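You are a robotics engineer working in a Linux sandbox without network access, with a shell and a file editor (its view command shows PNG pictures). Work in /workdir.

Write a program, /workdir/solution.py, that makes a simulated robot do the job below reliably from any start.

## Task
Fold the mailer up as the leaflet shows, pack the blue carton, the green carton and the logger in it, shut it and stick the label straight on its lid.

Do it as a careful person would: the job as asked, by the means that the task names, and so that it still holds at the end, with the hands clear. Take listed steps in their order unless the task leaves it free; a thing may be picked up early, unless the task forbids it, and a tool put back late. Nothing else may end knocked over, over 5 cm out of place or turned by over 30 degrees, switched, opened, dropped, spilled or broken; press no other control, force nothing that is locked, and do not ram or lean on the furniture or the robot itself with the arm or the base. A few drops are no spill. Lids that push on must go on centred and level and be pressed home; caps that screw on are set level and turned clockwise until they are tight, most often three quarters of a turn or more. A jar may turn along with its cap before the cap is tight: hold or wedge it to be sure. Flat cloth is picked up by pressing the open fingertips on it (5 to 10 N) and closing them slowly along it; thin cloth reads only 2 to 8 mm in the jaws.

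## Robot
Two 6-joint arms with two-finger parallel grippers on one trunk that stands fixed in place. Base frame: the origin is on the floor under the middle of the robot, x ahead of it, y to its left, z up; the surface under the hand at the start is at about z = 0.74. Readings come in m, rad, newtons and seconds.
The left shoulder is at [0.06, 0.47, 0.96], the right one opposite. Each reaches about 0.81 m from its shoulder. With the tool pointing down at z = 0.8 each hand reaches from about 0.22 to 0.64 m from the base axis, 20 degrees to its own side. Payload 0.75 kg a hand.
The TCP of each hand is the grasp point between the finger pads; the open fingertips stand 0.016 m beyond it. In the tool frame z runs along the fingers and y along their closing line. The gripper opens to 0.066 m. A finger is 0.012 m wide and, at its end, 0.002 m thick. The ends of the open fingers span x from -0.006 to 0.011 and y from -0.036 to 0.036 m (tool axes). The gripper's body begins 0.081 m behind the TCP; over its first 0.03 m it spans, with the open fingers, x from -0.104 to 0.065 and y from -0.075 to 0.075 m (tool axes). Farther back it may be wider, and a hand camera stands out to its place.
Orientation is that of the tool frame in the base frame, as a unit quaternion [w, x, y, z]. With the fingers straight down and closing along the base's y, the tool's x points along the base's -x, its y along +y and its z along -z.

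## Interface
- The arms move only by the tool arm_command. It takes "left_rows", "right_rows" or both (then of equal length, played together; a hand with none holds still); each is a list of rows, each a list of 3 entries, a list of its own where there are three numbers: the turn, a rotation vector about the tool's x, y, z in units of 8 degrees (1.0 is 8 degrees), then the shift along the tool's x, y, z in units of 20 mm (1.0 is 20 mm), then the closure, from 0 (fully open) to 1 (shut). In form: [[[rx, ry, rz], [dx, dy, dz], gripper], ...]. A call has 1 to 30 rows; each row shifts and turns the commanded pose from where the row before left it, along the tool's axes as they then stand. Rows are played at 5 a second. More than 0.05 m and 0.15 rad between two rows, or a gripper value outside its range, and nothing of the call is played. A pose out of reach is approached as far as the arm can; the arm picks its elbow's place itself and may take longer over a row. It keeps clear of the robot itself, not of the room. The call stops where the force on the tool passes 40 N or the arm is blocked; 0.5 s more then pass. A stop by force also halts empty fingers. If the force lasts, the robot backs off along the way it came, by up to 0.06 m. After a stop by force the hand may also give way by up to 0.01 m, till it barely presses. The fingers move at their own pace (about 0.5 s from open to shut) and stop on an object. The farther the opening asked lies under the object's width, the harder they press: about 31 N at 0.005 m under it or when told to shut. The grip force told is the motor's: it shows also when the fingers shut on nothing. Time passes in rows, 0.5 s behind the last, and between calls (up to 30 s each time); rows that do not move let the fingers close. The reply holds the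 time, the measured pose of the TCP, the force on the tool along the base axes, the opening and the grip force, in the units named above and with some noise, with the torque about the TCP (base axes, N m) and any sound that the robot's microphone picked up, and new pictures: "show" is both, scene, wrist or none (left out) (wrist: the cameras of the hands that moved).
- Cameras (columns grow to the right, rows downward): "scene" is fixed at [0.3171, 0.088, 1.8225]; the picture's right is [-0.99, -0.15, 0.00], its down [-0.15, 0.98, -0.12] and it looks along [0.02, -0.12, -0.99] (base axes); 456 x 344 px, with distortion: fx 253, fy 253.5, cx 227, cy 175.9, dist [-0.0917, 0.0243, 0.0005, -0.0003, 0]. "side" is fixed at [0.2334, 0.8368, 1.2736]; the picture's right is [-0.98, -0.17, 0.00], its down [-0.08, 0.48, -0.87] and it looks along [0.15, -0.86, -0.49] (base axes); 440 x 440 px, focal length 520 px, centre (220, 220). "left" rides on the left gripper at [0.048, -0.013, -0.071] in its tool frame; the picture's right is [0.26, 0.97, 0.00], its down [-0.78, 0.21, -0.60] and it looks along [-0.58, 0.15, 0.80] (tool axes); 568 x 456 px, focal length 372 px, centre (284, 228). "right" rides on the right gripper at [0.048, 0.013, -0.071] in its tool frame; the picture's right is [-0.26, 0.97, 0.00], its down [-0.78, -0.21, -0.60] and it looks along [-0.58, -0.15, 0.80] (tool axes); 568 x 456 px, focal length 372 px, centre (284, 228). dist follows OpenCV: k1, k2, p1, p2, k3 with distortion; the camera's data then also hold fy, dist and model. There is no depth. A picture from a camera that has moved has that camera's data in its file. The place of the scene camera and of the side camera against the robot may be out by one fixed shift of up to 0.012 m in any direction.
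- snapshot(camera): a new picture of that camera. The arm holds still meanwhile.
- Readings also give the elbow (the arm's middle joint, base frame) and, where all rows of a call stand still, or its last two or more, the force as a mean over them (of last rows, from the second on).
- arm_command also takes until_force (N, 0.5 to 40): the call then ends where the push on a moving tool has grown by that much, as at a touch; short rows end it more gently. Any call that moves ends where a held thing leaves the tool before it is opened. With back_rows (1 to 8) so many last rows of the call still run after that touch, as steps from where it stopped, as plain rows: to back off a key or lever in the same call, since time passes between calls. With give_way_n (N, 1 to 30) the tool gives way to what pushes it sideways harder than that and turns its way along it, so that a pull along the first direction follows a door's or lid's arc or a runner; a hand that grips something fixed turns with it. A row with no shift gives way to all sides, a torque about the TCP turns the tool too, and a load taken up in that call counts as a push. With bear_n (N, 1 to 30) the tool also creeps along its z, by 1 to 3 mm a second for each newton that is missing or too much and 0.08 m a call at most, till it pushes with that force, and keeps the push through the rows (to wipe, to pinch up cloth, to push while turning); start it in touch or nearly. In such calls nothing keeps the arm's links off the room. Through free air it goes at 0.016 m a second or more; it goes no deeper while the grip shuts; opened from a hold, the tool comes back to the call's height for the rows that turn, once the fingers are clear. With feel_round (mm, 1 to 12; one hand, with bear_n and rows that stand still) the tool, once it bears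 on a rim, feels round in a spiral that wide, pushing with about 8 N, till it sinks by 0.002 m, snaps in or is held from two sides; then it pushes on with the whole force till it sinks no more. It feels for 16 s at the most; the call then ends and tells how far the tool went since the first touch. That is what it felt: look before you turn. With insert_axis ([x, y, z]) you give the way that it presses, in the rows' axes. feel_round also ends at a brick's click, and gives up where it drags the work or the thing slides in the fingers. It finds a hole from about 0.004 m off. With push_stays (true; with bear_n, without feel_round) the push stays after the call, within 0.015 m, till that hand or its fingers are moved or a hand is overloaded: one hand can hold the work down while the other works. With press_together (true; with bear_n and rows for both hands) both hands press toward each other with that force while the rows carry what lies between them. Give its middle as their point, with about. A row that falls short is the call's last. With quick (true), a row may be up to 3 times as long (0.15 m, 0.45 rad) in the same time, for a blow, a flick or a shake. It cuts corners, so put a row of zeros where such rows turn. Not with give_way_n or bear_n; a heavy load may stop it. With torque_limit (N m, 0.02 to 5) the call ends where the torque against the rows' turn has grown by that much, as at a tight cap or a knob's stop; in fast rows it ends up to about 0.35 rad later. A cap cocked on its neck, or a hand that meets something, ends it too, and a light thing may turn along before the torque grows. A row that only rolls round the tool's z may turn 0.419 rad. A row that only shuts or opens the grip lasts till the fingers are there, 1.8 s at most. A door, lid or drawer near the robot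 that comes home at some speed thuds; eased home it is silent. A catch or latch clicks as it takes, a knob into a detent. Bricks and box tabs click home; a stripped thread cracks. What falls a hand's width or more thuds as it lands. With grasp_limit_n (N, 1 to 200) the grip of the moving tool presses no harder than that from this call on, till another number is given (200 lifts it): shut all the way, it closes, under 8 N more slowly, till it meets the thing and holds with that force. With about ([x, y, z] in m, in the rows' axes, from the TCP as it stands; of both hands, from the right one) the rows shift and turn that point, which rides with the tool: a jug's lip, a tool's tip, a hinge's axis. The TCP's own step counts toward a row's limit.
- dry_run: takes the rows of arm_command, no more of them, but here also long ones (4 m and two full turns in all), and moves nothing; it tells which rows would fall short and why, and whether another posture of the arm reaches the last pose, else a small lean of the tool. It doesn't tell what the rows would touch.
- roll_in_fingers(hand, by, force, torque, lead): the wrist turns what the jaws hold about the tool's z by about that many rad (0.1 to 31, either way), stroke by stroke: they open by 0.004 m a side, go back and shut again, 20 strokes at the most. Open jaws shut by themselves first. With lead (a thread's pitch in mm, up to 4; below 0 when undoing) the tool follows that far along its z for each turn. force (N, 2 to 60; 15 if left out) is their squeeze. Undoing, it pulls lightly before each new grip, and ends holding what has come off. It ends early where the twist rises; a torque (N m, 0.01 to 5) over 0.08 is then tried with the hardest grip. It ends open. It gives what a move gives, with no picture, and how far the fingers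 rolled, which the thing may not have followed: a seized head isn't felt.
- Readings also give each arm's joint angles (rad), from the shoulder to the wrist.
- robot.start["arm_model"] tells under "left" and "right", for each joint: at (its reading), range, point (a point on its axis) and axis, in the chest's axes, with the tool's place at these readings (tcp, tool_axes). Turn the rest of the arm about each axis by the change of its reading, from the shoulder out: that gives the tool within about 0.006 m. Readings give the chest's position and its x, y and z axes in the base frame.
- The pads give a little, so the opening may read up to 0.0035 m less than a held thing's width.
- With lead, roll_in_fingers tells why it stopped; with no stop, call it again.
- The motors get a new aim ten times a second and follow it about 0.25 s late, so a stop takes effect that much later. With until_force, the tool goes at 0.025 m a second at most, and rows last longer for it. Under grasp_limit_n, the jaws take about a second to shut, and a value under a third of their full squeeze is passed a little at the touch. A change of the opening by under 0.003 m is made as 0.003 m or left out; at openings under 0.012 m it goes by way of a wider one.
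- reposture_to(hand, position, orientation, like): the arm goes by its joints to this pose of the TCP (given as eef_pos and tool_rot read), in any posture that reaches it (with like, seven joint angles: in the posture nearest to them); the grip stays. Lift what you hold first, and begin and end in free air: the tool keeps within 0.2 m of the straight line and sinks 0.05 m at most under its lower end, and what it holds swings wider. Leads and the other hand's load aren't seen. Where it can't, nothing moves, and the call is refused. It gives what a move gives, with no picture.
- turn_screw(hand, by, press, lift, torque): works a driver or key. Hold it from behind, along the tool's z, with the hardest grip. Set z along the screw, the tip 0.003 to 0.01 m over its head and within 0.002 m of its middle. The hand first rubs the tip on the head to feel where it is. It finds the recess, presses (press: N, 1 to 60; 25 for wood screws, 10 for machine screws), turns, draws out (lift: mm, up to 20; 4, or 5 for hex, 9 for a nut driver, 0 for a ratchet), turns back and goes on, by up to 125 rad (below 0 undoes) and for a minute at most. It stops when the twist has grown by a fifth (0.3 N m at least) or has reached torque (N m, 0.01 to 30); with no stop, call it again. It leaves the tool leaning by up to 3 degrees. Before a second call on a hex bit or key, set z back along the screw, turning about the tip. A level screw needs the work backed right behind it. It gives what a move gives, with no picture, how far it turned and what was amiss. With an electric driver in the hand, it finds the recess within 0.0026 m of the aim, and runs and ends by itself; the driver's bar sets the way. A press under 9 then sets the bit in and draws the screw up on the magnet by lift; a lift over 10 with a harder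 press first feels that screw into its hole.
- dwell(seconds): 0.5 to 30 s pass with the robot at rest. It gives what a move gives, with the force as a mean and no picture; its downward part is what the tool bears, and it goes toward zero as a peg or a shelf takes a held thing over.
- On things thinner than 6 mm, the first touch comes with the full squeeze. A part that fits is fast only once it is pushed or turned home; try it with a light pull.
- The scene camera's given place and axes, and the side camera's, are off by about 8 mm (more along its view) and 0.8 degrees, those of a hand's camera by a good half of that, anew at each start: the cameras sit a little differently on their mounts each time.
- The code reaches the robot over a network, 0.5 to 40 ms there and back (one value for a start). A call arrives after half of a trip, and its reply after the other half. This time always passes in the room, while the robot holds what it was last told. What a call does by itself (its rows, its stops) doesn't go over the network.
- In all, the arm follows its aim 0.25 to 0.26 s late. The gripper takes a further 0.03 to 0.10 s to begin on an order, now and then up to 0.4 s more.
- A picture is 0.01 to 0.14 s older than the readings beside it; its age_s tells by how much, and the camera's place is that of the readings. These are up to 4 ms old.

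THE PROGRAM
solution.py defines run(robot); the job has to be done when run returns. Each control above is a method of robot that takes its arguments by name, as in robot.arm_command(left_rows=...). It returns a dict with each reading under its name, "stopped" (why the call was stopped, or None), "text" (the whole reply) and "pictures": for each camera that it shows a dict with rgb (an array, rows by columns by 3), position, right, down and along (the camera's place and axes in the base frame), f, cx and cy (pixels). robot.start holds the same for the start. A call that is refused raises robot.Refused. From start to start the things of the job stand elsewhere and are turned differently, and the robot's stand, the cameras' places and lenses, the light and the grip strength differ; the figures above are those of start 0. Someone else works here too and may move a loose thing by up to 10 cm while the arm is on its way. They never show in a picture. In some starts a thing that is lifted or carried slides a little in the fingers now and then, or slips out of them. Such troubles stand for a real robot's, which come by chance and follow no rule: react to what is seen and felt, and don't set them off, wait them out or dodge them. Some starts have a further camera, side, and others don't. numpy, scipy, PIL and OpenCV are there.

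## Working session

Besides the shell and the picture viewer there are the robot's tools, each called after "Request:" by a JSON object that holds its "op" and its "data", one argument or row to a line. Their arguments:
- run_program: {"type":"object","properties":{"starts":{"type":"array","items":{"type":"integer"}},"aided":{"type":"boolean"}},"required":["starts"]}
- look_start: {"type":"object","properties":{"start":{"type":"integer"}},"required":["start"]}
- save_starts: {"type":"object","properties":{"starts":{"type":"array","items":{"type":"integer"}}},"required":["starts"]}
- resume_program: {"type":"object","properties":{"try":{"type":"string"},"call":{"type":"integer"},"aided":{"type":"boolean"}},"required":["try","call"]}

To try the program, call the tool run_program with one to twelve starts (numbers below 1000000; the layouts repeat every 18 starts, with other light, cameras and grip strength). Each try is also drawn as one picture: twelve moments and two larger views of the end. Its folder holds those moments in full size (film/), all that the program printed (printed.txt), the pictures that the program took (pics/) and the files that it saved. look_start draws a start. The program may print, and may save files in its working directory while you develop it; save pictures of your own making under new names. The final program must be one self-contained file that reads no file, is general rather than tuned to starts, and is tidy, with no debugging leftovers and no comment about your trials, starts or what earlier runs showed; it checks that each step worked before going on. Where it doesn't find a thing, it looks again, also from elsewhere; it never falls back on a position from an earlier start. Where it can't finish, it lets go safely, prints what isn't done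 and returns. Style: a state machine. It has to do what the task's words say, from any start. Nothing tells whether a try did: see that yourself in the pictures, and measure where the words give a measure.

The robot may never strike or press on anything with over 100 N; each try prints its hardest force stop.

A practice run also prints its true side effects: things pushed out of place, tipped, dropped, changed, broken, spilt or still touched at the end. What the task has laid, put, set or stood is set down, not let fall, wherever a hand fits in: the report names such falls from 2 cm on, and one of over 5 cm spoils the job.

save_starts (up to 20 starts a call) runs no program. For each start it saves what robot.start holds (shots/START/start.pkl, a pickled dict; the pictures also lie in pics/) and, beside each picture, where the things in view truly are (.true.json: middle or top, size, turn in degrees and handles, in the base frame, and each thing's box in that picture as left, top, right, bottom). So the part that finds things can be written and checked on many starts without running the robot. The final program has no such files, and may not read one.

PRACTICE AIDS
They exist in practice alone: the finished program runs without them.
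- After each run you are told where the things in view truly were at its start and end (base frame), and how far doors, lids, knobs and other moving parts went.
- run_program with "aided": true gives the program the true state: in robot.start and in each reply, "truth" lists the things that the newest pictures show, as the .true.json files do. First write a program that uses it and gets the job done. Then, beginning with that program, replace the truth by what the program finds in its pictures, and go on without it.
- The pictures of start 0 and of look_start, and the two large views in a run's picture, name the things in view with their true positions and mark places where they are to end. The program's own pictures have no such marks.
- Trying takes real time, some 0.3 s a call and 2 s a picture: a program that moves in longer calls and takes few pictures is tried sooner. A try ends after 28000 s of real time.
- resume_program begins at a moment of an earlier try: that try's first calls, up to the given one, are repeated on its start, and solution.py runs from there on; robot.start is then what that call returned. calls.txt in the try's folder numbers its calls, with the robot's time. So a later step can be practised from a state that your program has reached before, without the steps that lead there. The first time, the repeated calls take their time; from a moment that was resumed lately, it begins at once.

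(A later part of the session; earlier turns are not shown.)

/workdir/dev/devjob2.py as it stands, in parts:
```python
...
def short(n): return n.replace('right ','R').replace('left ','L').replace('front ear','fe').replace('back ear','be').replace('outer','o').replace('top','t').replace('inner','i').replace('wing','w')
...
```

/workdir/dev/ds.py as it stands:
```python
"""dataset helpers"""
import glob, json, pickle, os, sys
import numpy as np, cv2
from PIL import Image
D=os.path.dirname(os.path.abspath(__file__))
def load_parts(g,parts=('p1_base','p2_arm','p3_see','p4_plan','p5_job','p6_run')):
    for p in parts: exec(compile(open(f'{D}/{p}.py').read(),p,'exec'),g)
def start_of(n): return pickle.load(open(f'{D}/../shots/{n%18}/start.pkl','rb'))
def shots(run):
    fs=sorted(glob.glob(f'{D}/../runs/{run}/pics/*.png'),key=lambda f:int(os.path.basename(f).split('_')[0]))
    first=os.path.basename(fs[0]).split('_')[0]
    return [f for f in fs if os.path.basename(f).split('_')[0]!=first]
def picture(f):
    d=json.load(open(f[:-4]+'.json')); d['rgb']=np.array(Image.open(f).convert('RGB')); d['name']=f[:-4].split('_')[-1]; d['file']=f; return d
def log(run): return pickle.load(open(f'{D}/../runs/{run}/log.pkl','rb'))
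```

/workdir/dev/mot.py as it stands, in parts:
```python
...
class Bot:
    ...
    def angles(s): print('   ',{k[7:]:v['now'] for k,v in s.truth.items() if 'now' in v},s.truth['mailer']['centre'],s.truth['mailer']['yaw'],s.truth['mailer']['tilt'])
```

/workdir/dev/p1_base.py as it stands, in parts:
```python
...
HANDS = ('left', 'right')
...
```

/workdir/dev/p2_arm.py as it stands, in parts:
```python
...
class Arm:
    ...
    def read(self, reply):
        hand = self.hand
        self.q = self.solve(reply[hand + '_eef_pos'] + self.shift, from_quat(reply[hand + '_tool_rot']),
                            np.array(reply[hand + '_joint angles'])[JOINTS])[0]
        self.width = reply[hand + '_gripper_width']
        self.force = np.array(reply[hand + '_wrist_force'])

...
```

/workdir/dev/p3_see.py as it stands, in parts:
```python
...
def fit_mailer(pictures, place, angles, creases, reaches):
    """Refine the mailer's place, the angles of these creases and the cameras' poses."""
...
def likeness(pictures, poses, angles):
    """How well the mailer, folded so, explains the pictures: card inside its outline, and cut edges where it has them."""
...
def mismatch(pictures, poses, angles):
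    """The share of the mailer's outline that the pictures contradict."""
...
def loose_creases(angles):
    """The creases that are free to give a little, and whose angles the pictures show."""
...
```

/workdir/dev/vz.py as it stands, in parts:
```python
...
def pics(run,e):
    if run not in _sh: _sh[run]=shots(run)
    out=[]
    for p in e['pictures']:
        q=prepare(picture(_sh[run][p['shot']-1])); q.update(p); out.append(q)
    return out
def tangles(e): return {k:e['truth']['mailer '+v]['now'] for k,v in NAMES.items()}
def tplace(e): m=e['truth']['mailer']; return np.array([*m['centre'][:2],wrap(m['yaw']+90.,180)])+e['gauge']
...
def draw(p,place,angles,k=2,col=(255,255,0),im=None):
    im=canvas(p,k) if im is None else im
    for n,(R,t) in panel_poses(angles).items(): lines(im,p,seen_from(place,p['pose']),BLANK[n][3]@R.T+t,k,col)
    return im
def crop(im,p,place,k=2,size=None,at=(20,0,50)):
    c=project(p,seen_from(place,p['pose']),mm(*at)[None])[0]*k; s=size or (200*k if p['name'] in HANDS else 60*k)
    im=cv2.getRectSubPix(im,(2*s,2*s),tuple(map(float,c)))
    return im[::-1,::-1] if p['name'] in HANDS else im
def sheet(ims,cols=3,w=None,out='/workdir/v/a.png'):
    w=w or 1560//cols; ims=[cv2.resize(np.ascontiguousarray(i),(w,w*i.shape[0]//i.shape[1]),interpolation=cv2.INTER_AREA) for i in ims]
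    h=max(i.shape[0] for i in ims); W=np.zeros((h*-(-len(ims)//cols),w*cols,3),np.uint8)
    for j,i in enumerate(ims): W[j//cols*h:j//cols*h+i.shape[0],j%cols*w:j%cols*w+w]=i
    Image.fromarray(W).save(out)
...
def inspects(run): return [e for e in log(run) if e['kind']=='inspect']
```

Request:
{"op": "resume_program", "data": {
  "try": "096_start68",
  "call": 329,
  "aided": true
}}

```text
start 68: the program ran to its end; ended at 650 s after 15 calls; force stops 0; side effects: wj mailer right front ear is still touched; picture: runs/098_start68/film.png
truly, at the start (base frame, m): mailer middle [0.339, 0.022, 0.741], turned -69.0 degrees; blue carton middle [0.332, 0.458, 0.763], turned 11.0 degrees; mailer inside top [0.342, 0.024, 0.743], turned -69.0 degrees; green carton middle [0.346, 0.384, 0.758], turned 11.0 degrees; logger middle [0.36, 0.313, 0.757], turned 11.0 degrees; label middle [0.392, -0.294, 0.815], turned -119.0 degrees; mailer front wall middle [0.263, -0.006, 0.741], turned to 0.0 degrees (shut 90.0, open 0.0); mailer right front ear middle [0.305, -0.115, 0.741], turned to -0.0 degrees (shut 90.0, open 0.0); mailer left front ear middle [0.223, 0.102, 0.741], turned to -0.0 degrees (shut 90.0, open 0.0); mailer right outer wall middle [0.382, -0.093, 0.741], turned to -0.0 degrees (shut 90.0, open 0.0); mailer left outer wall middle [0.295, 0.138, 0.741], turned to -0.0 degrees (shut 90.0, open 0.0); mailer back wall middle [0.415, 0.051, 0.741], turned to -0.0 degrees (shut 90.0, open 0.0); mailer right wall top middle [0.393, -0.122, 0.741], turned to 0.0 degrees (shut 90.0, open 0.0); mailer left wall top middle [0.284, 0.167, 0.741], turned to 0.0 degrees (shut 90.0, open 0.0); mailer right back ear middle [0.455, -0.058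, 0.741], turned to 0.0 degrees (shut 90.0, open 0.0); mailer left back ear middle [0.372, 0.159, 0.741], turned to 0.0 degrees (shut 90.0, open 0.0)
truly, at the end (base frame, m): mailer middle [0.419, -0.014, 0.774], turned -92.0 degrees; blue carton middle [0.332, 0.458, 0.763], turned 11.0 degrees; mailer inside top [0.423, -0.015, 0.774], turned -92.0 degrees; green carton middle [0.346, 0.384, 0.758], turned 11.0 degrees; logger middle [0.36, 0.313, 0.757], turned 11.0 degrees; label middle [0.392, -0.294, 0.815], turned -119.0 degrees; mailer right front ear middle [0.394, -0.091, 0.824], turned to 109.0 degrees (shut 90.0, open 0.0); mailer right outer wall middle [0.421, -0.126, 0.811], turned to 43.6 degrees (shut 90.0, open 0.0); mailer right wall top middle [0.427, -0.145, 0.834], turned to 0.4 degrees (shut 90.0, open 0.0); mailer right back ear middle [0.454, -0.107, 0.804], turned to 83.1 degrees (shut 90.0, open 0.0); mailer right inner wall middle [0.435, -0.158, 0.86], turned to 14.5 degrees (shut 90.0, open 0.0); mailer right lid wing middle [0.508, -0.108, 0.872], turned to -0.5 degrees (shut 90.0, open 0.0); mailer left wall top middle [0.441, 0.085, 0.811], turned to 80.2 degrees (shut 90.0, open 0.0); mailer left lid wing middle [0.515, 0.098, 0.839], turned to 0.1 degrees (shut 90.0, open 0.0); mailer left outer wall middle [0.432, 0.084, 0.785], turned to 89.5 degrees (shut 90.0, open 0.0); mailer left inner wall middle [0.432, 0.077, 0.787], turned to 99.0 degrees (shut 90.0, open 0.0)
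truly, parts that move: mailer front wall turns from 90 (shut) to 0 (open) degrees: 0 at the start, 0 to 90.3 on the way, 88.8 at the end; mailer right front ear turns from 90 (shut) to 0 (open) degrees: -0 at the start, -0 to 109 on the way, 109 at the end; mailer left front ear turns from 90 (shut) to 0 (open) degrees: -0 at the start, -0 to 89.5 on the way, 89.5 at the end; mailer right outer wall turns from 90 (shut) to 0 (open) degrees: -0 at the start, -0 to 43.6 on the way, 43.6 at the end; mailer left outer wall turns from 90 (shut) to 0 (open) degrees: -0 at the start, -0 to 89.6 on the way, 89.5 at the end; mailer back wall turns from 90 (shut) to 0 (open) degrees: -0 at the start, -0 to 87.5 on the way, 87.5 at the end; mailer right wall top turns from 90 (shut) to 0 (open) degrees: 0 at the start, 0 to 0.4 on the way, 0.4 at the end; mailer left wall top turns from 90 (shut) to 0 (open) degrees: 0 at the start, 0 to 80.2 on the way, 80.2 at the end
start 319 front=90 back=87 Li=15 Rfe=103 Rbe=108 [0. 0. 0.] z 1.0 tilt 0 l[-15.8 117.9 141.9] F[-0.2 -1.6 -4.9] r[25.2 81.2 50.2] F[ 2.   0.7 11.5]
0 322 front=90 back=88 Li=15 Rfe=107 Rbe=83 [-3.  6. -1.] z 14.0 tilt 14 l[-15.9 118.  142.7] F[ 0.2 -0.9 -5.4] r[31.7 73.5 66.1] F[ 0.8  0.1 -4.8]
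12 325 front=89 back=88 Li=99 Rfe=108 Rbe=83 [-7.  5. -1.] z 23.0 tilt 21 l[-15.8 117.9 143. ] F[ 1.2 -1.2 -5.5] r[32.  72.8 78.1] F[ 0.2 -0.5 -7.1]
35 328 front=89 back=88 Li=99 Rfe=109 Rbe=83 [-17.  -2.   7.] z 34.0 tilt 21 l[-15.5 117.8 143.3] F[ 1.1 -2.2 -5.6] r[ 30.8  73.6 100.9] F[-0.1 -0.4 -5.7]
undone [] calls 328 real 17 s
```

```bash
cd /workdir; cat dev/p3_see.py
```

```text
# ---------------------------------------------------------------- seeing

def camera_pose(picture):
    return np.column_stack([picture['right'], picture['down'], picture['along']]), np.array(picture['position'], float)


def project(picture, pose, points):
    """Pixels of points, for a camera whose axes and place are given in the points' frame."""
    local = (points - pose[1]) @ pose[0]
    depth = np.maximum(local[..., 2], 0.01)
    x, y = local[..., 0] / depth, local[..., 1] / depth
    if 'dist' in picture:
        k1, k2, p1, p2, k3 = picture['dist']
        r = np.minimum(x * x + y * y, 2.0)
        x, y = x * k + 2 * p1 * x * y + p2 * (r + 2 * x * x), y * k + p1 * (r + 2 * y * y) + 2 * p2 * x * y
    return np.stack([picture['f'] * x + picture['cx'], picture.get('fy', picture['f']) * y + picture['cy']], -1) - 0.5


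def paint(picture, outlines):
    """A mask of the picture's size that is 1 inside any of the outlines, which are in pixels."""
    mask = np.zeros(picture['red'].shape, np.uint8)
    for outline in outlines:
        cv2.fillPoly(mask, [np.round(np.clip(outline, -4000, 4000) * 8).astype(np.int32)], 1, shift=3)
    return mask


def prepare(picture):
    """Add the smoothed colours, the masks of the card, the table top and all else that is bright, and the cut edges."""
    smooth = cv2.GaussianBlur(picture['rgb'].astype(np.float32), (0, 0), 0.8)
    r, g, b = cv2.split(smooth)
    greenish = (g - r) / (g + r + 8)
    card = (greenish > 0.14) & (b > 0.5 * g) & (b < 1.15 * g)
    table = (g > 70) & (g > 0.93 * r) & (greenish < 0.14) & (b < 0.85 * g)
    bare = (g > 0.55 * np.percentile(g, 90)) & (greenish < 0.12)
    ridge = cv2.morphologyEx(-greenish, cv2.MORPH_TOPHAT, np.ones((7, 7)))
    return dict(picture, smooth=smooth, red=r, card=card.astype(np.float32), table=table.astype(np.float32),
                bare=bare.astype(np.float32), ridge=ridge, near_ridge=np.clip(cv2.dilate(ridge, np.ones((3, 3))) / 0.1 - 0.9, -0.4, 0.6))


def seen_from(place, pose):
    """A camera's pose in the frame of a thing that lies on the table at place = (x, y, yaw)."""
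    R = rot(Z, place[2])
    return R.T @ pose[0], R.T @ (pose[1] - [place[0], place[1], TABLE])


def nudged(pose, shift, degrees):
    return from_rotvec(np.radians(degrees)) @ pose[0], pose[1] + shift


Edges = namedtuple('Edges', 'panels flat pixels normals cut')


def hidden(points, eye, angles):
    """Which points lie behind a panel."""
    R, t = map(np.array, zip(*panel_poses(angles).values()))
    a, b = (eye - t[:, None]) @ R, (points - t[:, None]) @ R
    share = (a[..., 2] - CARD / 2) / (a[..., 2] - b[..., 2] + 1e-9)
    crossed = owner(a + np.clip(share, 0, 1)[..., None] * (b - a)) == np.arange(len(R))[:, None]
    return (crossed & (share > 0) & (np.abs(b[..., 2] - CARD / 2) > 0.001) & (share < 1)).any(0)


def edges_in_view(picture, pose, angles):
    """The mailer's mask in a picture, and the points on its silhouette and on the cut edges that show inside it."""
    steps = np.array([0 * EDGE_OUTWARD, EDGE_OUTWARD, np.cross(Z, EDGE_OUTWARD), 0 * EDGE_OUTWARD + Z])
    points = folded(angles, points=EDGE_POINTS + 1e-4 * steps)
    pixels = project(picture, pose, points)
    (outward, along, upward), pixels = (pixels[1:] - pixels[0]) * CARD / 1e-4, pixels[0]
    mask = paint(picture, np.split(pixels, np.flatnonzero(np.diff(EDGE_PANELS)) + 1))
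    normals = along[:, ::-1] * [-1, 1] / (np.linalg.norm(along, axis=1, keepdims=True) + 1e-12)
    normals *= np.sign((normals * outward).sum(1, keepdims=True))
    thickness = (normals * upward).sum(1)
    shown = (pixels > 4).all(1) & (pixels < np.array(mask.shape[::-1]) - 5).all(1) & ((points[0] - pose[1]) @ pose[0][:, 2] > 0.03)
    outer = sample(mask, pixels[:, None] + normals[:, None] * np.array([[3], [5], [9]])).max(1) == 0
    cut = EDGE_CUT & ~outer & (np.abs(thickness) > 0.9) & (((points[1] - points[0]) * (pose[1] - points[0])).sum(1) > 0)
    keep = shown & (outer | cut & ~hidden(points[0], pose[1], angles))
    face = 0.5 * (np.sign(thickness) * outer)[:, None]
    return mask, Edges(*(part[keep] for part in (EDGE_PANELS, EDGE_POINTS + CARD * face * Z, pixels + face * upward, normals, cut)))


def find_edges(picture, edges, reach):
    """Distance along each normal to the step from card to background, or to the cut edge, and whether there is one."""
    if not len(edges.cut):
        return np.zeros(0), np.zeros(0, bool)
    offsets = np.arange(-reach - 8, reach + 8.1, 0.5)
    lines = edges.pixels[:, None] + edges.normals[:, None] * offsets[:, None]
    red, card, ridge, ground = (sample(image, lines) for image in (
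        picture['red'], picture['card'], picture['ridge'], picture['table'] + picture['bare']))
    k = np.arange(16, len(offsets) - 16)
    rise = (red[:, k + 2] - red[:, k - 2]) / (red[:, k + 2] + red[:, k - 2] + 200)
    inside = np.maximum.reduce([card[:, k - 6], card[:, k - 11], card[:, k - 16]]) > 0.5
    beyond = np.maximum(card[:, k + 8], card[:, k + 14]) > 0.5
    cut = edges.cut[:, None]
    response = np.where(cut, (ridge[:, k - 2] + ridge[:, k] + ridge[:, k + 2]) / 3, rise)
    valid = inside & np.where(cut, beyond & (response > 0.06), (ground[:, k + 6] > 0.5) & (rise > 0.03))
    score = response * valid * (1 - 0.5 * (offsets[k] / (reach + 1)) ** 2)
    i, j = np.arange(len(lines)), np.clip(score.argmax(1), 1, len(k) - 2)
    a, b, c = response[i, j - 1], response[i, j], response[i, j + 1]
    return offsets[k][j] + 0.5 * np.clip(0.5 * (a - c) / np.minimum(a - 2 * b + c, -1e-6), -1, 1), score[i, j] > 0


def matched_edges(picture, pose, angles, reach):
    """The edge points that are found within reach, with the pixels where they are found."""
    edges = edges_in_view(picture, pose, angles)[1]
    shift, good = find_edges(picture, edges, reach)
    return Edges(*(part[good] for part in edges._replace(pixels=edges.pixels + edges.normals * shift[:, None])))


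def edge_errors(picture, pose, angles, edges):
    return ((project(picture, pose, folded(angles, edges.panels, edges.flat)) - edges.pixels) * edges.normals).sum(1)


def robust_step(misfit, x, reach):
    """One step toward the least misfit, which is in pixels; x is in units of its own expected spread."""
    r = misfit(x)
    J = np.stack([(misfit(x + 1e-3 * e) - r) / 1e-3 for e in np.eye(len(x))], 1)
    step = np.zeros(len(x))
    for scale in (reach, reach / 2, reach / 3, reach / 4):
        weight = 1 / (1 + ((r + J @ step) / max(scale, 1.5)) ** 2) ** 2 / max(2.0, reach / 2) ** 2
        step = -np.linalg.solve(J.T @ (J * weight[:, None]) + np.eye(len(x)), J.T @ (weight * r) + x)
    return x + step


def fit_edges(pictures, model, size, reaches):
    """Fit the mailer to the pictures; model(x) gives the cameras' poses in the mailer's frame and the crease angles."""
    x = np.zeros(size)
    for reach in reaches:
        poses, angles = model(x)
        matches = [matched_edges(picture, pose, angles, reach) for picture, pose in zip(pictures, poses)]
        panels, flat = np.concatenate([edges.panels for edges in matches]), np.vstack([edges.flat for edges in matches])
        ends = np.cumsum([len(edges.cut) for edges in matches])[:-1]

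        def misfit(x):
            poses, angles = model(x)
            return np.concatenate([((project(picture, pose, points) - edges.pixels) * edges.normals).sum(1) for picture, pose, edges, points
                                   in zip(pictures, poses, matches, np.split(folded(angles, panels, flat), ends))])

        x = robust_step(misfit, x, reach)
    return x


def match_shape(picture, evidence, height, parts, yaws, step=0.004):
    """Where a shape, painted from outlines with weights, fits best on the evidence at a height, and its mean evidence there."""
    xs, ys = np.arange(-0.1, 0.9, step), np.arange(-0.75, 0.75, step)
    pixels = project(picture, picture['pose'], np.stack(np.meshgrid(xs, ys, [TABLE + height], indexing='ij'), -1)[:, :, 0])
    view = sample(evidence.astype(np.float32), pixels, 0)
    half = int(max(np.linalg.norm(outline, axis=1).max() for outline, _ in parts) / step) + 2
    best = (-np.inf, None)
    for yaw in yaws:
        shape = np.zeros((2 * half + 1,) * 2, np.float32)
        for outline, weight in parts:
            cv2.fillPoly(shape, [np.round(((outline @ rot(Z, yaw).T)[:, 1::-1] / step + half) * 8).astype(np.int32)], weight, shift=3)
        score = cv2.matchTemplate(view, shape, cv2.TM_CCORR) / np.abs(shape).sum()
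        i, j = np.unravel_index(score.argmax(), score.shape)
        if score[i, j] > best[0]:
            best = (score[i, j], np.array([xs[i + half], ys[j + half], yaw]))
    return best[::-1]


def find_flat_blank(picture):
    """Place of the flat blank in a picture from above, and how well it fits there, from -1 to 1."""
    outlines = [panel[3] for panel in BLANK.values()]
    margins = [outline + 0.02 * np.array([*cos_sin(angle), 0]) for outline in outlines for angle in range(0, 360, 45)]
    return match_shape(picture, picture['card'] - picture['table'], CARD,
                       [(outline, -1) for outline in margins] + [(outline, 1) for outline in outlines], range(-60, 61, 3))


def align_camera(picture, place):
    """The flat blank's edge points, as found in the picture of an uncalibrated camera."""
    pose = seen_from(place, picture['pose'])
    edges = edges_in_view(picture, pose, {})[1]
    if len(edges.cut) < 20:
        return edges
    turns = np.stack(np.meshgrid(*[np.arange(-6, 6.1, 1.0)] * 2, np.arange(-6, 6.1, 2.0)), -1).reshape(-1, 3) @ pose[0].T
    pixels = np.array([project(picture, nudged(pose, 0, turn), edges.flat) for turn in turns])
    evidence = picture['card'] - picture['table']
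    score = sum(sample(evidence, pixels - d * edges.normals, 0) - sample(evidence, pixels + d * edges.normals, 0) for d in (4, 9))
    pose = nudged(pose, 0, turns[score.sum(1).argmax()])
    x = fit_edges([picture], lambda x: ([nudged(pose, x[:3] * 0.015, x[3:] * 3)], {}), 6, (20, 14, 9, 5, 3))
    pose = nudged(pose, x[:3] * 0.015, x[3:] * 3)
    edges = matched_edges(picture, pose, {}, 3)
    good = (np.abs(edge_errors(picture, pose, {}, edges)) < 1.5) & ~edges.cut
    return Edges(*(part[good] for part in edges))


def fingertip_outline():
    points, directions = [], []
    for s in (-1, 1):
        a, b, c, d = np.array([mm(7.5, 34, 18.5), mm(-2.9, 34, 18.5), mm(-13.5, 36.9, -11.5), mm(13.2, 49.6, -11.5)]) * [1, s, 1]
        for start, end, count in ((d, a + mm(0, s * 1.2, 0), 14), (a, b, 8), (b, c, 14)):
            points.append(start + (end - start) * np.linspace(0.12, 0.88, count)[:, None])
            directions.append(np.tile((end - start) * s, (count, 1)))
    return np.vstack(points), np.vstack(directions)


def find_fingertips(arm, pictures):
    """The open fingers stay dark in all pictures: their outline tells how the camera sits on the hand."""
    picture = pictures[0]
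    bright = np.max([p['smooth'][..., 1] for p in pictures], 0)
    R, p = arm.mount
    points, directions = fingertip_outline()

    def outline(shift):
        pixels = project(picture, (R, p + shift), points)
        along = project(picture, (R, p + shift), points + 1e-3 * directions) - pixels
        return pixels, along[:, ::-1] * [-1, 1] / np.linalg.norm(along, axis=1, keepdims=True)

    shifts = np.stack(np.meshgrid(*[np.arange(-0.0165, 0.017, 0.0015)] * 3), -1).reshape(-1, 3)
    pixels, normals = project(picture, (R, p), points - shifts[:, None]), outline(0)[1]
    level = np.log(bright + 30)
    shift = shifts[np.clip(sample(level, pixels + 4 * normals) - sample(level, pixels - 4 * normals), -0.4, 0.4).mean(1).argmax()]
    for reach in (10, 6, 3):
        pixels, normals = outline(shift)
        offsets = np.arange(-reach, reach + 0.1, 0.25)
        lines = pixels[:, None] + normals[:, None] * offsets[:, None]
        rise = sample(bright, lines + normals[:, None]) - sample(bright, lines - normals[:, None])
        targets, normals = pixels + normals * offsets[rise.argmax(1)][:, None], normals * (rise.max(1, keepdims=True) > 10)
        shift = least_squares(lambda s: ((outline(s)[0] - targets) * normals).sum(1), shift, loss='soft_l1', x_scale=0.001).x
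    return shift


def calibrate(body, pictures, place):
    """Calibrate the arms and the cameras on pictures of the flat blank, and return its place."""
    matches = [(picture, align_camera(picture, place)) for picture in pictures]
    matches = [match for match in matches if len(match[1].cut) > 55]
    if any(sum(match[0]['name'] == hand for match in matches) < 4 for hand in HANDS):
        raise Setback('the blank was not seen well enough')
    mounts = {hand: nudged(arm.mount, find_fingertips(arm, [p for p in pictures if p['name'] == hand]), np.zeros(3))
              for hand, arm in body.arms.items()}

    middle = {hand: mm(450, SIDE[hand] * 300, 900) for hand in HANDS}     # where the readings are truest
    postures = {hand: arm.posture(middle[hand], DOWN)[0] for hand, arm in body.arms.items()}

    def unpack(x):
        arms = {}
        for (hand, arm), part in zip(body.arms.items(), x[3:33].reshape(2, 15)):
            offset = np.radians([0.8, 0.4, 0.4, 2.2, 1.8, 2.5]) * part[:6]
            shift = mm(2, 2.7, 1.2) * part[6:9] + middle[hand] - arm.chain(postures[hand] + offset)[0]
            arms[hand] = (offset, shift, nudged(mounts[hand], 0.0007 * part[9:12], 0.4 * part[12:]))
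        return arms

    def cameras(x):
        arms, poses = unpack(x), []
        for (picture, _), part in zip(matches, x[33:].reshape(-1, 6)):
            if picture['name'] in HANDS:
                offset, shift, mount = arms[picture['name']]
                p, R = body.arms[picture['name']].chain(picture['q'] + offset + PLAY * part)[:2]
                poses.append((R @ mount[0], p + shift + R @ mount[1]))
            else:
                poses.append(nudged(picture['pose'], 0.008 * part[:3], 0.8 * part[3:]))
        return place + x[:3] * [0.02, 0.02, 3], poses

    def misfit(x):
        where, poses = cameras(x)
        return np.concatenate([x] + [((project(picture, seen_from(where, pose), edges.flat) - edges.pixels) * edges.normals).sum(1)
                                     for (picture, edges), pose in zip(matches, poses)])

    x = least_squares(misfit, np.zeros(33 + 6 * len(matches)), max_nfev=7).x
    where, poses = cameras(x)
    for hand, calibration in unpack(x).items():
        body.arms[hand].adjust(*calibration)
    body.fixed.update({match[0]['name']: pose for match, pose in zip(matches, poses) if match[0]['name'] not in HANDS})
    return where


def fit_mailer(pictures, place, angles, creases, reaches):
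    """Refine the mailer's place, the angles of these creases and the cameras' poses."""
    count = 3 + len(creases)

    def unpack(x):
        return place + x[:3] * [0.01, 0.01, 4], {**angles, **{name: angles[name] + 5 * d for name, d in zip(creases, x[3:])}}

    def model(x):
        where, bent = unpack(x)
        return [seen_from(where, nudged(picture['pose'], part[:3] * 0.001, part[3:] * (0.2 if picture['name'] in HANDS else 0.03)))
                for picture, part in zip(pictures, x[count:].reshape(-1, 6))], bent

    x = fit_edges(pictures, model, count + 6 * len(pictures), reaches)
    return *unpack(x), model(x)[0]


def likeness(pictures, poses, angles):
    """How well the mailer, folded so, explains the pictures: card inside its outline, and cut edges where it has them."""
    score = 0
    for picture, pose in zip(pictures, poses):
        mask, edges = edges_in_view(picture, pose, angles)
        score += cv2.sumElems((picture['card'] - picture['bare']) * mask)[0]
        if edges.cut.any():
            score += 15 * sample(picture['near_ridge'], edges.pixels[None, edges.cut]).sum()
    return score


def mismatch(pictures, poses, angles):
    """The share of the mailer's outline that the pictures contradict."""
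    wrong = right = 0
    for picture, pose in zip(pictures, poses):
        edges = edges_in_view(picture, pose, angles)[1]
        if not edges.cut.all():
            scale = 0.005 * picture['f'] / np.linalg.norm(pose[1]) + 1
            inner, outer = (sample(picture['card'] - picture['bare'], (edges.pixels + d * edges.normals)[None, ~edges.cut], 0)
                            for d in (-scale, scale))
            wrong += ((inner < -0.5) & (outer < -0.5) | (outer > 0.5)).sum()
            right += ((inner > 0.5) & (outer < -0.5)).sum()
    return (wrong + 3) / (wrong + right + 3)


def search_mailer(pictures, place, angles):
    """The place within 0.16 m where most of the mailer falls on card in the pictures."""
    points = folded(angles, EDGE_PANELS[::6], (EDGE_POINTS - 0.005 * EDGE_OUTWARD)[::6])
    shifts = np.stack(np.meshgrid(*[np.arange(-0.16, 0.161, 0.01)] * 2, [0]), -1).reshape(-1, 3)
    places = shifts + place + np.arange(-48, 49, 6)[:, None, None] * Z
    scores = [sum(sample(picture['card'] - 2 * picture['bare'],
                         project(picture, picture['pose'], (origin(place) + shifts)[:, None] + points @ rot(Z, yaw).T), 0).sum(1)
                  for picture in pictures) for yaw in places[:, 0, 2]]
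    return places.reshape(-1, 3)[np.argmax(scores)]


def loose_creases(angles):
    """The creases that are free to give a little, and whose angles the pictures show."""
    held = {'lid', 'tuck', 'left wing', 'right wing'} if angles['lid'] > 80 else set()
    for hand in HANDS:
        parts = ('top', 'inner', 'outer', 'front ear', 'back ear')
        held |= {f'{hand} {part}' for part in parts[:5 if rolled(angles, hand) else 2 if angles[hand + ' outer'] > 20 else 1]}
    return [name for name in angles if name not in held]


def find_mailer(pictures, place, angles, outcomes):
    """The mailer's place and crease angles, and the mismatch that remains.

    outcomes lists the changes that the last act may have made to the angles, the intended one first.
    """
    def refine(place, start):
        start = {**angles, **start}
        place, start, poses = fit_mailer(pictures, place, start, [name for name in loose_creases(start) if name in outcomes[0]], (20, 12, 6))
        tried = [start] + [{**rest, **outcome} for rest in (angles, start) for outcome in outcomes[1:]]
        best = max(tried, key=lambda bent: likeness(pictures, poses, bent) + 150 * (bent is start))
        place, best, poses = fit_mailer(pictures, place, best, loose_creases(best), (9, 5, 3, 3))
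        return place, best, mismatch(pictures, poses, best), likeness(pictures, poses, best)

    fits = [refine(place, outcomes[0])]
    if fits[0][2] > 0.06:
        fits += [refine(start, guess) for guess in ([outcomes[0], {}] if outcomes[0] else [{}])
                 for start in (place, search_mailer(pictures, place, {**angles, **guess}))]
    return max(fits, key=lambda fit: fit[3])[:3]


def colour_of(picture, name):
    """How much each pixel looks like a thing: over 0.5 is its own colour."""
    r, g, b = cv2.split(picture['smooth'])
    if name == 'label':
        level = np.median(r[picture['table'] > 0]) if picture['table'].any() else 150
        return cv2.morphologyEx(np.minimum(r / level, 1.5) * (r > 0.97 * g) / 2, cv2.MORPH_CLOSE, np.ones((5, 5)))
    own = {'blue carton': b > 1.12 * np.maximum(g, 1.5 * r) + 6, 'green carton': g > 1.8 * np.maximum(r, b) + 10,
           'logger': r > 1.55 * np.maximum(g, 2 * b) + 15}[name]
    return cv2.GaussianBlur(own.astype(np.float32), (0, 0), 0.8)


def corners(size, centre=(0, 0, 0)):
    """The corners of a box, from millimetres; the first four go round its top."""
    return mm(*centre) + mm(*size) / 2 * [(a, b, c) for c in (1, -1) for a, b in ((1, 1), (1, -1), (-1, -1), (-1, 1))]


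def fit_box(pictures, name, size, thing, shifts, turns, reaches=(24, 14, 8, 5, 3)):
    """Fit a box's outline to a thing's colour, and tell the share of the outline that is found.

    shifts (mm) and turns (degrees) say how far it may lie from the given pose, along and about its own axes.
    """
    def points_of(x, points):
        p, R = model(x)
        return points @ R.T + p

    def model(x):
        return Thing(thing.p + thing.R @ (x[:3] * mm(*shifts)), thing.R @ from_rotvec(np.radians(x[3:] * turns)))

    x, box, colours = np.zeros(6), corners(size), [colour_of(picture, name) for picture in pictures]
    for reach in reaches:
        matches, count = [], 0
        for picture, colour in zip(pictures, colours):
            hull = box[cv2.convexHull(project(picture, picture['pose'], points_of(x, box)).astype(np.float32), returnPoints=False)[:, 0]]
            points = np.vstack([np.linspace(a, b, 2 + int(np.linalg.norm(b - a) / 0.003))[1:-1] for a, b in zip(hull, np.roll(hull, -1, 0))])
            along = np.vstack([np.tile(b - a, (int(np.linalg.norm(b - a) / 0.003), 1)) for a, b in zip(hull, np.roll(hull, -1, 0))])
            pixels, ahead = project(picture, picture['pose'], points_of(x, np.array([points, points + 1e-3 * along])))
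            normals = (ahead - pixels)[:, ::-1] * [1, -1] / (np.linalg.norm(ahead - pixels, axis=1, keepdims=True) + 1e-12)
            offsets = np.arange(-reach - 2, reach + 2.1, 0.5)
            profile = sample(colour, pixels[:, None] + normals[:, None] * offsets[:, None], 0)
            drop = (profile[:, 2:-6] - profile[:, 6:-2]) * (profile[:, :-8] > 0.53) * (1 - 0.4 * (offsets[4:-4] / reach) ** 2)
            targets = pixels + normals * offsets[4:-4][drop.argmax(1), None]
            good = (drop.max(1) > 0.2) & (targets > 3).all(1) & (targets < np.array(colour.shape[::-1]) - 4).all(1)
            matches.append((picture, points[good], targets[good], normals[good]))
            count += len(points)

        def misfit(x):
            return np.concatenate([((project(picture, picture['pose'], points_of(x, points)) - targets) * normals).sum(1)
                                   for picture, points, targets, normals in matches])

        x = robust_step(misfit, robust_step(misfit, x, reach), reach)
    return model(x), (np.abs(misfit(x)) < 1.5).sum() / count


def find_item(picture, name):
    """An item's pose, length, width and height as it lies, or None; only a near view tells that it lies on its side."""
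    length, width, height = ITEMS[name]
    doubt, fits = 0.1 if picture['pose'][1][2] < TABLE + 0.24 else 1, []
    for size in ((length, width, height), (length, height, width)):
        place, score = match_shape(picture, colour_of(picture, name), (BOARD[2] + 0.8 * size[2]) / 1000,
                                   [(corners((length + 6, size[1] + 6, 0))[:4], 1)], range(0, 180, 6), 0.003)
        if score > 0.04:
            guess = Thing(origin(place) + mm(0, 0, BOARD[2] + size[2] / 2), rot(Z, place[2]))
            item, share = fit_box([picture], name, np.subtract(size, 0.4), guess, (15, 15, 3), (0, 0, 10))
            if share > 0.4:
                fits.append((share - doubt * (size[2] != height), (item, size)))
    return max(fits, key=lambda fit: fit[0], default=(0, None))[1]


def find_label(picture):
    """The pose of the label on its feeder, with x away from its free end, which faces the robot, or None."""
    brightness = colour_of(picture, 'label') - 0.6 * (picture['smooth'][..., 1] < 0.5 * np.percentile(picture['smooth'][..., 1], 80))
    place, score = match_shape(picture, brightness, FEEDER[2] / 1000,
                               [(corners(FEEDER, FEEDER_AT)[:4], -0.5), (corners(LABEL)[:4], 1)], range(-84, 85, 6))
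    label, share = fit_box([picture], 'label', LABEL, Thing(origin(place) + mm(0, 0, FEEDER[2]), rot(Z, place[2])),
                           (10, 10, 1), (0, 0, 8), (12, 8, 5, 3))
    return (label, LABEL) if score > 0.2 and share > 0.6 else None


def shows_inside(pictures, place, name):
    """Whether an item's colour shows through the mailer's open top."""
    rim = corners((105, 176, 0), (0, 0, 57))[:4]
    return sum((colour_of(picture, name) * paint(picture, [project(picture, seen_from(place, picture['pose']), rim)])).sum()
               for picture in pictures) > 150


def table_cells(height=0.0):
    xs, ys = FIRST_CELL[0] + CELL * np.arange(140), FIRST_CELL[1] + CELL * np.arange(240)
    return np.stack(np.meshgrid(xs, ys, [TABLE + height], indexing='ij'), -1)[:, :, 0]


def find_taken(pictures, middle):
    """The cells of the table that no picture shows as bare top or as card, and those of the board round the middle item."""
    cells = table_cells()
    free = cells[..., 0] < 0.255
    for picture in pictures:
        bare = cv2.morphologyEx(picture['card'] + picture['table'], cv2.MORPH_CLOSE, np.ones((3, 3)))
        seen = sample(bare, project(picture, picture['pose'], cells), 0) > 0.5
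        free |= cv2.morphologyEx(seen.astype(np.uint8), cv2.MORPH_OPEN, cv2.getStructuringElement(cv2.MORPH_ELLIPSE, (15, 15))) > 0
    board = (np.abs((cells - middle.p) @ middle.R)[..., :2] < mm(*BOARD[:2]) / 2).all(-1)
    return board | (cv2.morphologyEx((~free).astype(np.uint8), cv2.MORPH_OPEN, np.ones((5, 5))) > 0)
```

```bash
cd /workdir; cat > /tmp/a.py <<'E'
exec(open('/workdir/dev/vz.py').read())
run='096_start75'
e=[x for x in inspects(run) if x['n']==358][0]
P=pics(run,e); place,angles=e['before']; outcomes=e['outcomes']
print({short(k):round(v) for k,v in angles.items()}); print({short(k):round(v) for k,v in tangles(e).items()}); print({short(k):round(v) for k,v in e['angles'].items()})
start={**angles,**outcomes[0]}
pl,st,poses=fit_mailer(P,place,start,[n for n in loose_creases(start) if n in outcomes[0]],(20,12,6))
print(pl-tplace(e),{short(k):round(v) for k,v in st.items()})
tried=[st]+[{**rest,**o} for rest in (angles,st) for o in outcomes[1:]]
L=[likeness(P,poses,b) for b in tried]; k=np.argmax(L); print(L[0],L[k],k,{short(k):round(v) for k,v in tried[k].items()})
for b in (st,tried[k],e['angles'],tangles(e)): print([round(likeness([p],[q],b)) for p,q in zip(P,poses)],mismatch(P,poses,b))
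sheet([crop(draw(p,e['place'],e['angles']),p,e['place'],size=330 if p['name'] in HANDS else None) for p in P]+[crop(draw(p,pl,st),p,pl,size=330 if p['name'] in HANDS else None) for p in P])
E
python3 /tmp/a.py
```

```text
{'front': 77, 'back': 68, 'lid': 1, 'tuck': 15, 'Lbe': 76, 'Lfe': 80, 'Lw': -3, 'Lo': 47, 'Lt': 0, 'Li': 10, 'Rbe': 78, 'Rfe': 81, 'Rw': 1, 'Ro': 43, 'Rt': 0, 'Ri': 20}
{'front': 88, 'back': 88, 'lid': -1, 'tuck': 14, 'Lbe': 90, 'Lfe': 90, 'Lw': -1, 'Lo': 90, 'Lt': 80, 'Li': 100, 'Rbe': 103, 'Rfe': 84, 'Rw': -2, 'Ro': 42, 'Rt': 1, 'Ri': 17}
{'front': 89, 'back': 86, 'lid': 0, 'tuck': 17, 'Lbe': 77, 'Lfe': 83, 'Lw': -1, 'Lo': 90, 'Lt': 56, 'Li': 70, 'Rbe': 82, 'Rfe': 85, 'Rw': 0, 'Ro': 42, 'Rt': 0, 'Ri': 20}
[-0.  -0.  -0.1] {'front': 89, 'back': 86, 'lid': 1, 'tuck': 15, 'Lbe': 90, 'Lfe': 90, 'Lw': -3, 'Lo': 90, 'Lt': 84, 'Li': 96, 'Rbe': 103, 'Rfe': 103, 'Rw': 1, 'Ro': 43, 'Rt': 0, 'Ri': 20}
82980.93 82981.305 139 {'front': 89, 'back': 86, 'lid': 1, 'tuck': 15, 'Lbe': 90, 'Lfe': 90, 'Lw': -3, 'Lo': 90, 'Lt': 56, 'Li': 70, 'Rbe': 103, 'Rfe': 103, 'Rw': 1, 'Ro': 43, 'Rt': 0, 'Ri': 20}
[49644, 31561, 1776] 0.06463195691202872
[49644, 31562, 1776] 0.059336823734729496
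[49698, 31834, 1773] 0.05442176870748299
[49489, 31408, 1756] 0.09073359073359073
```

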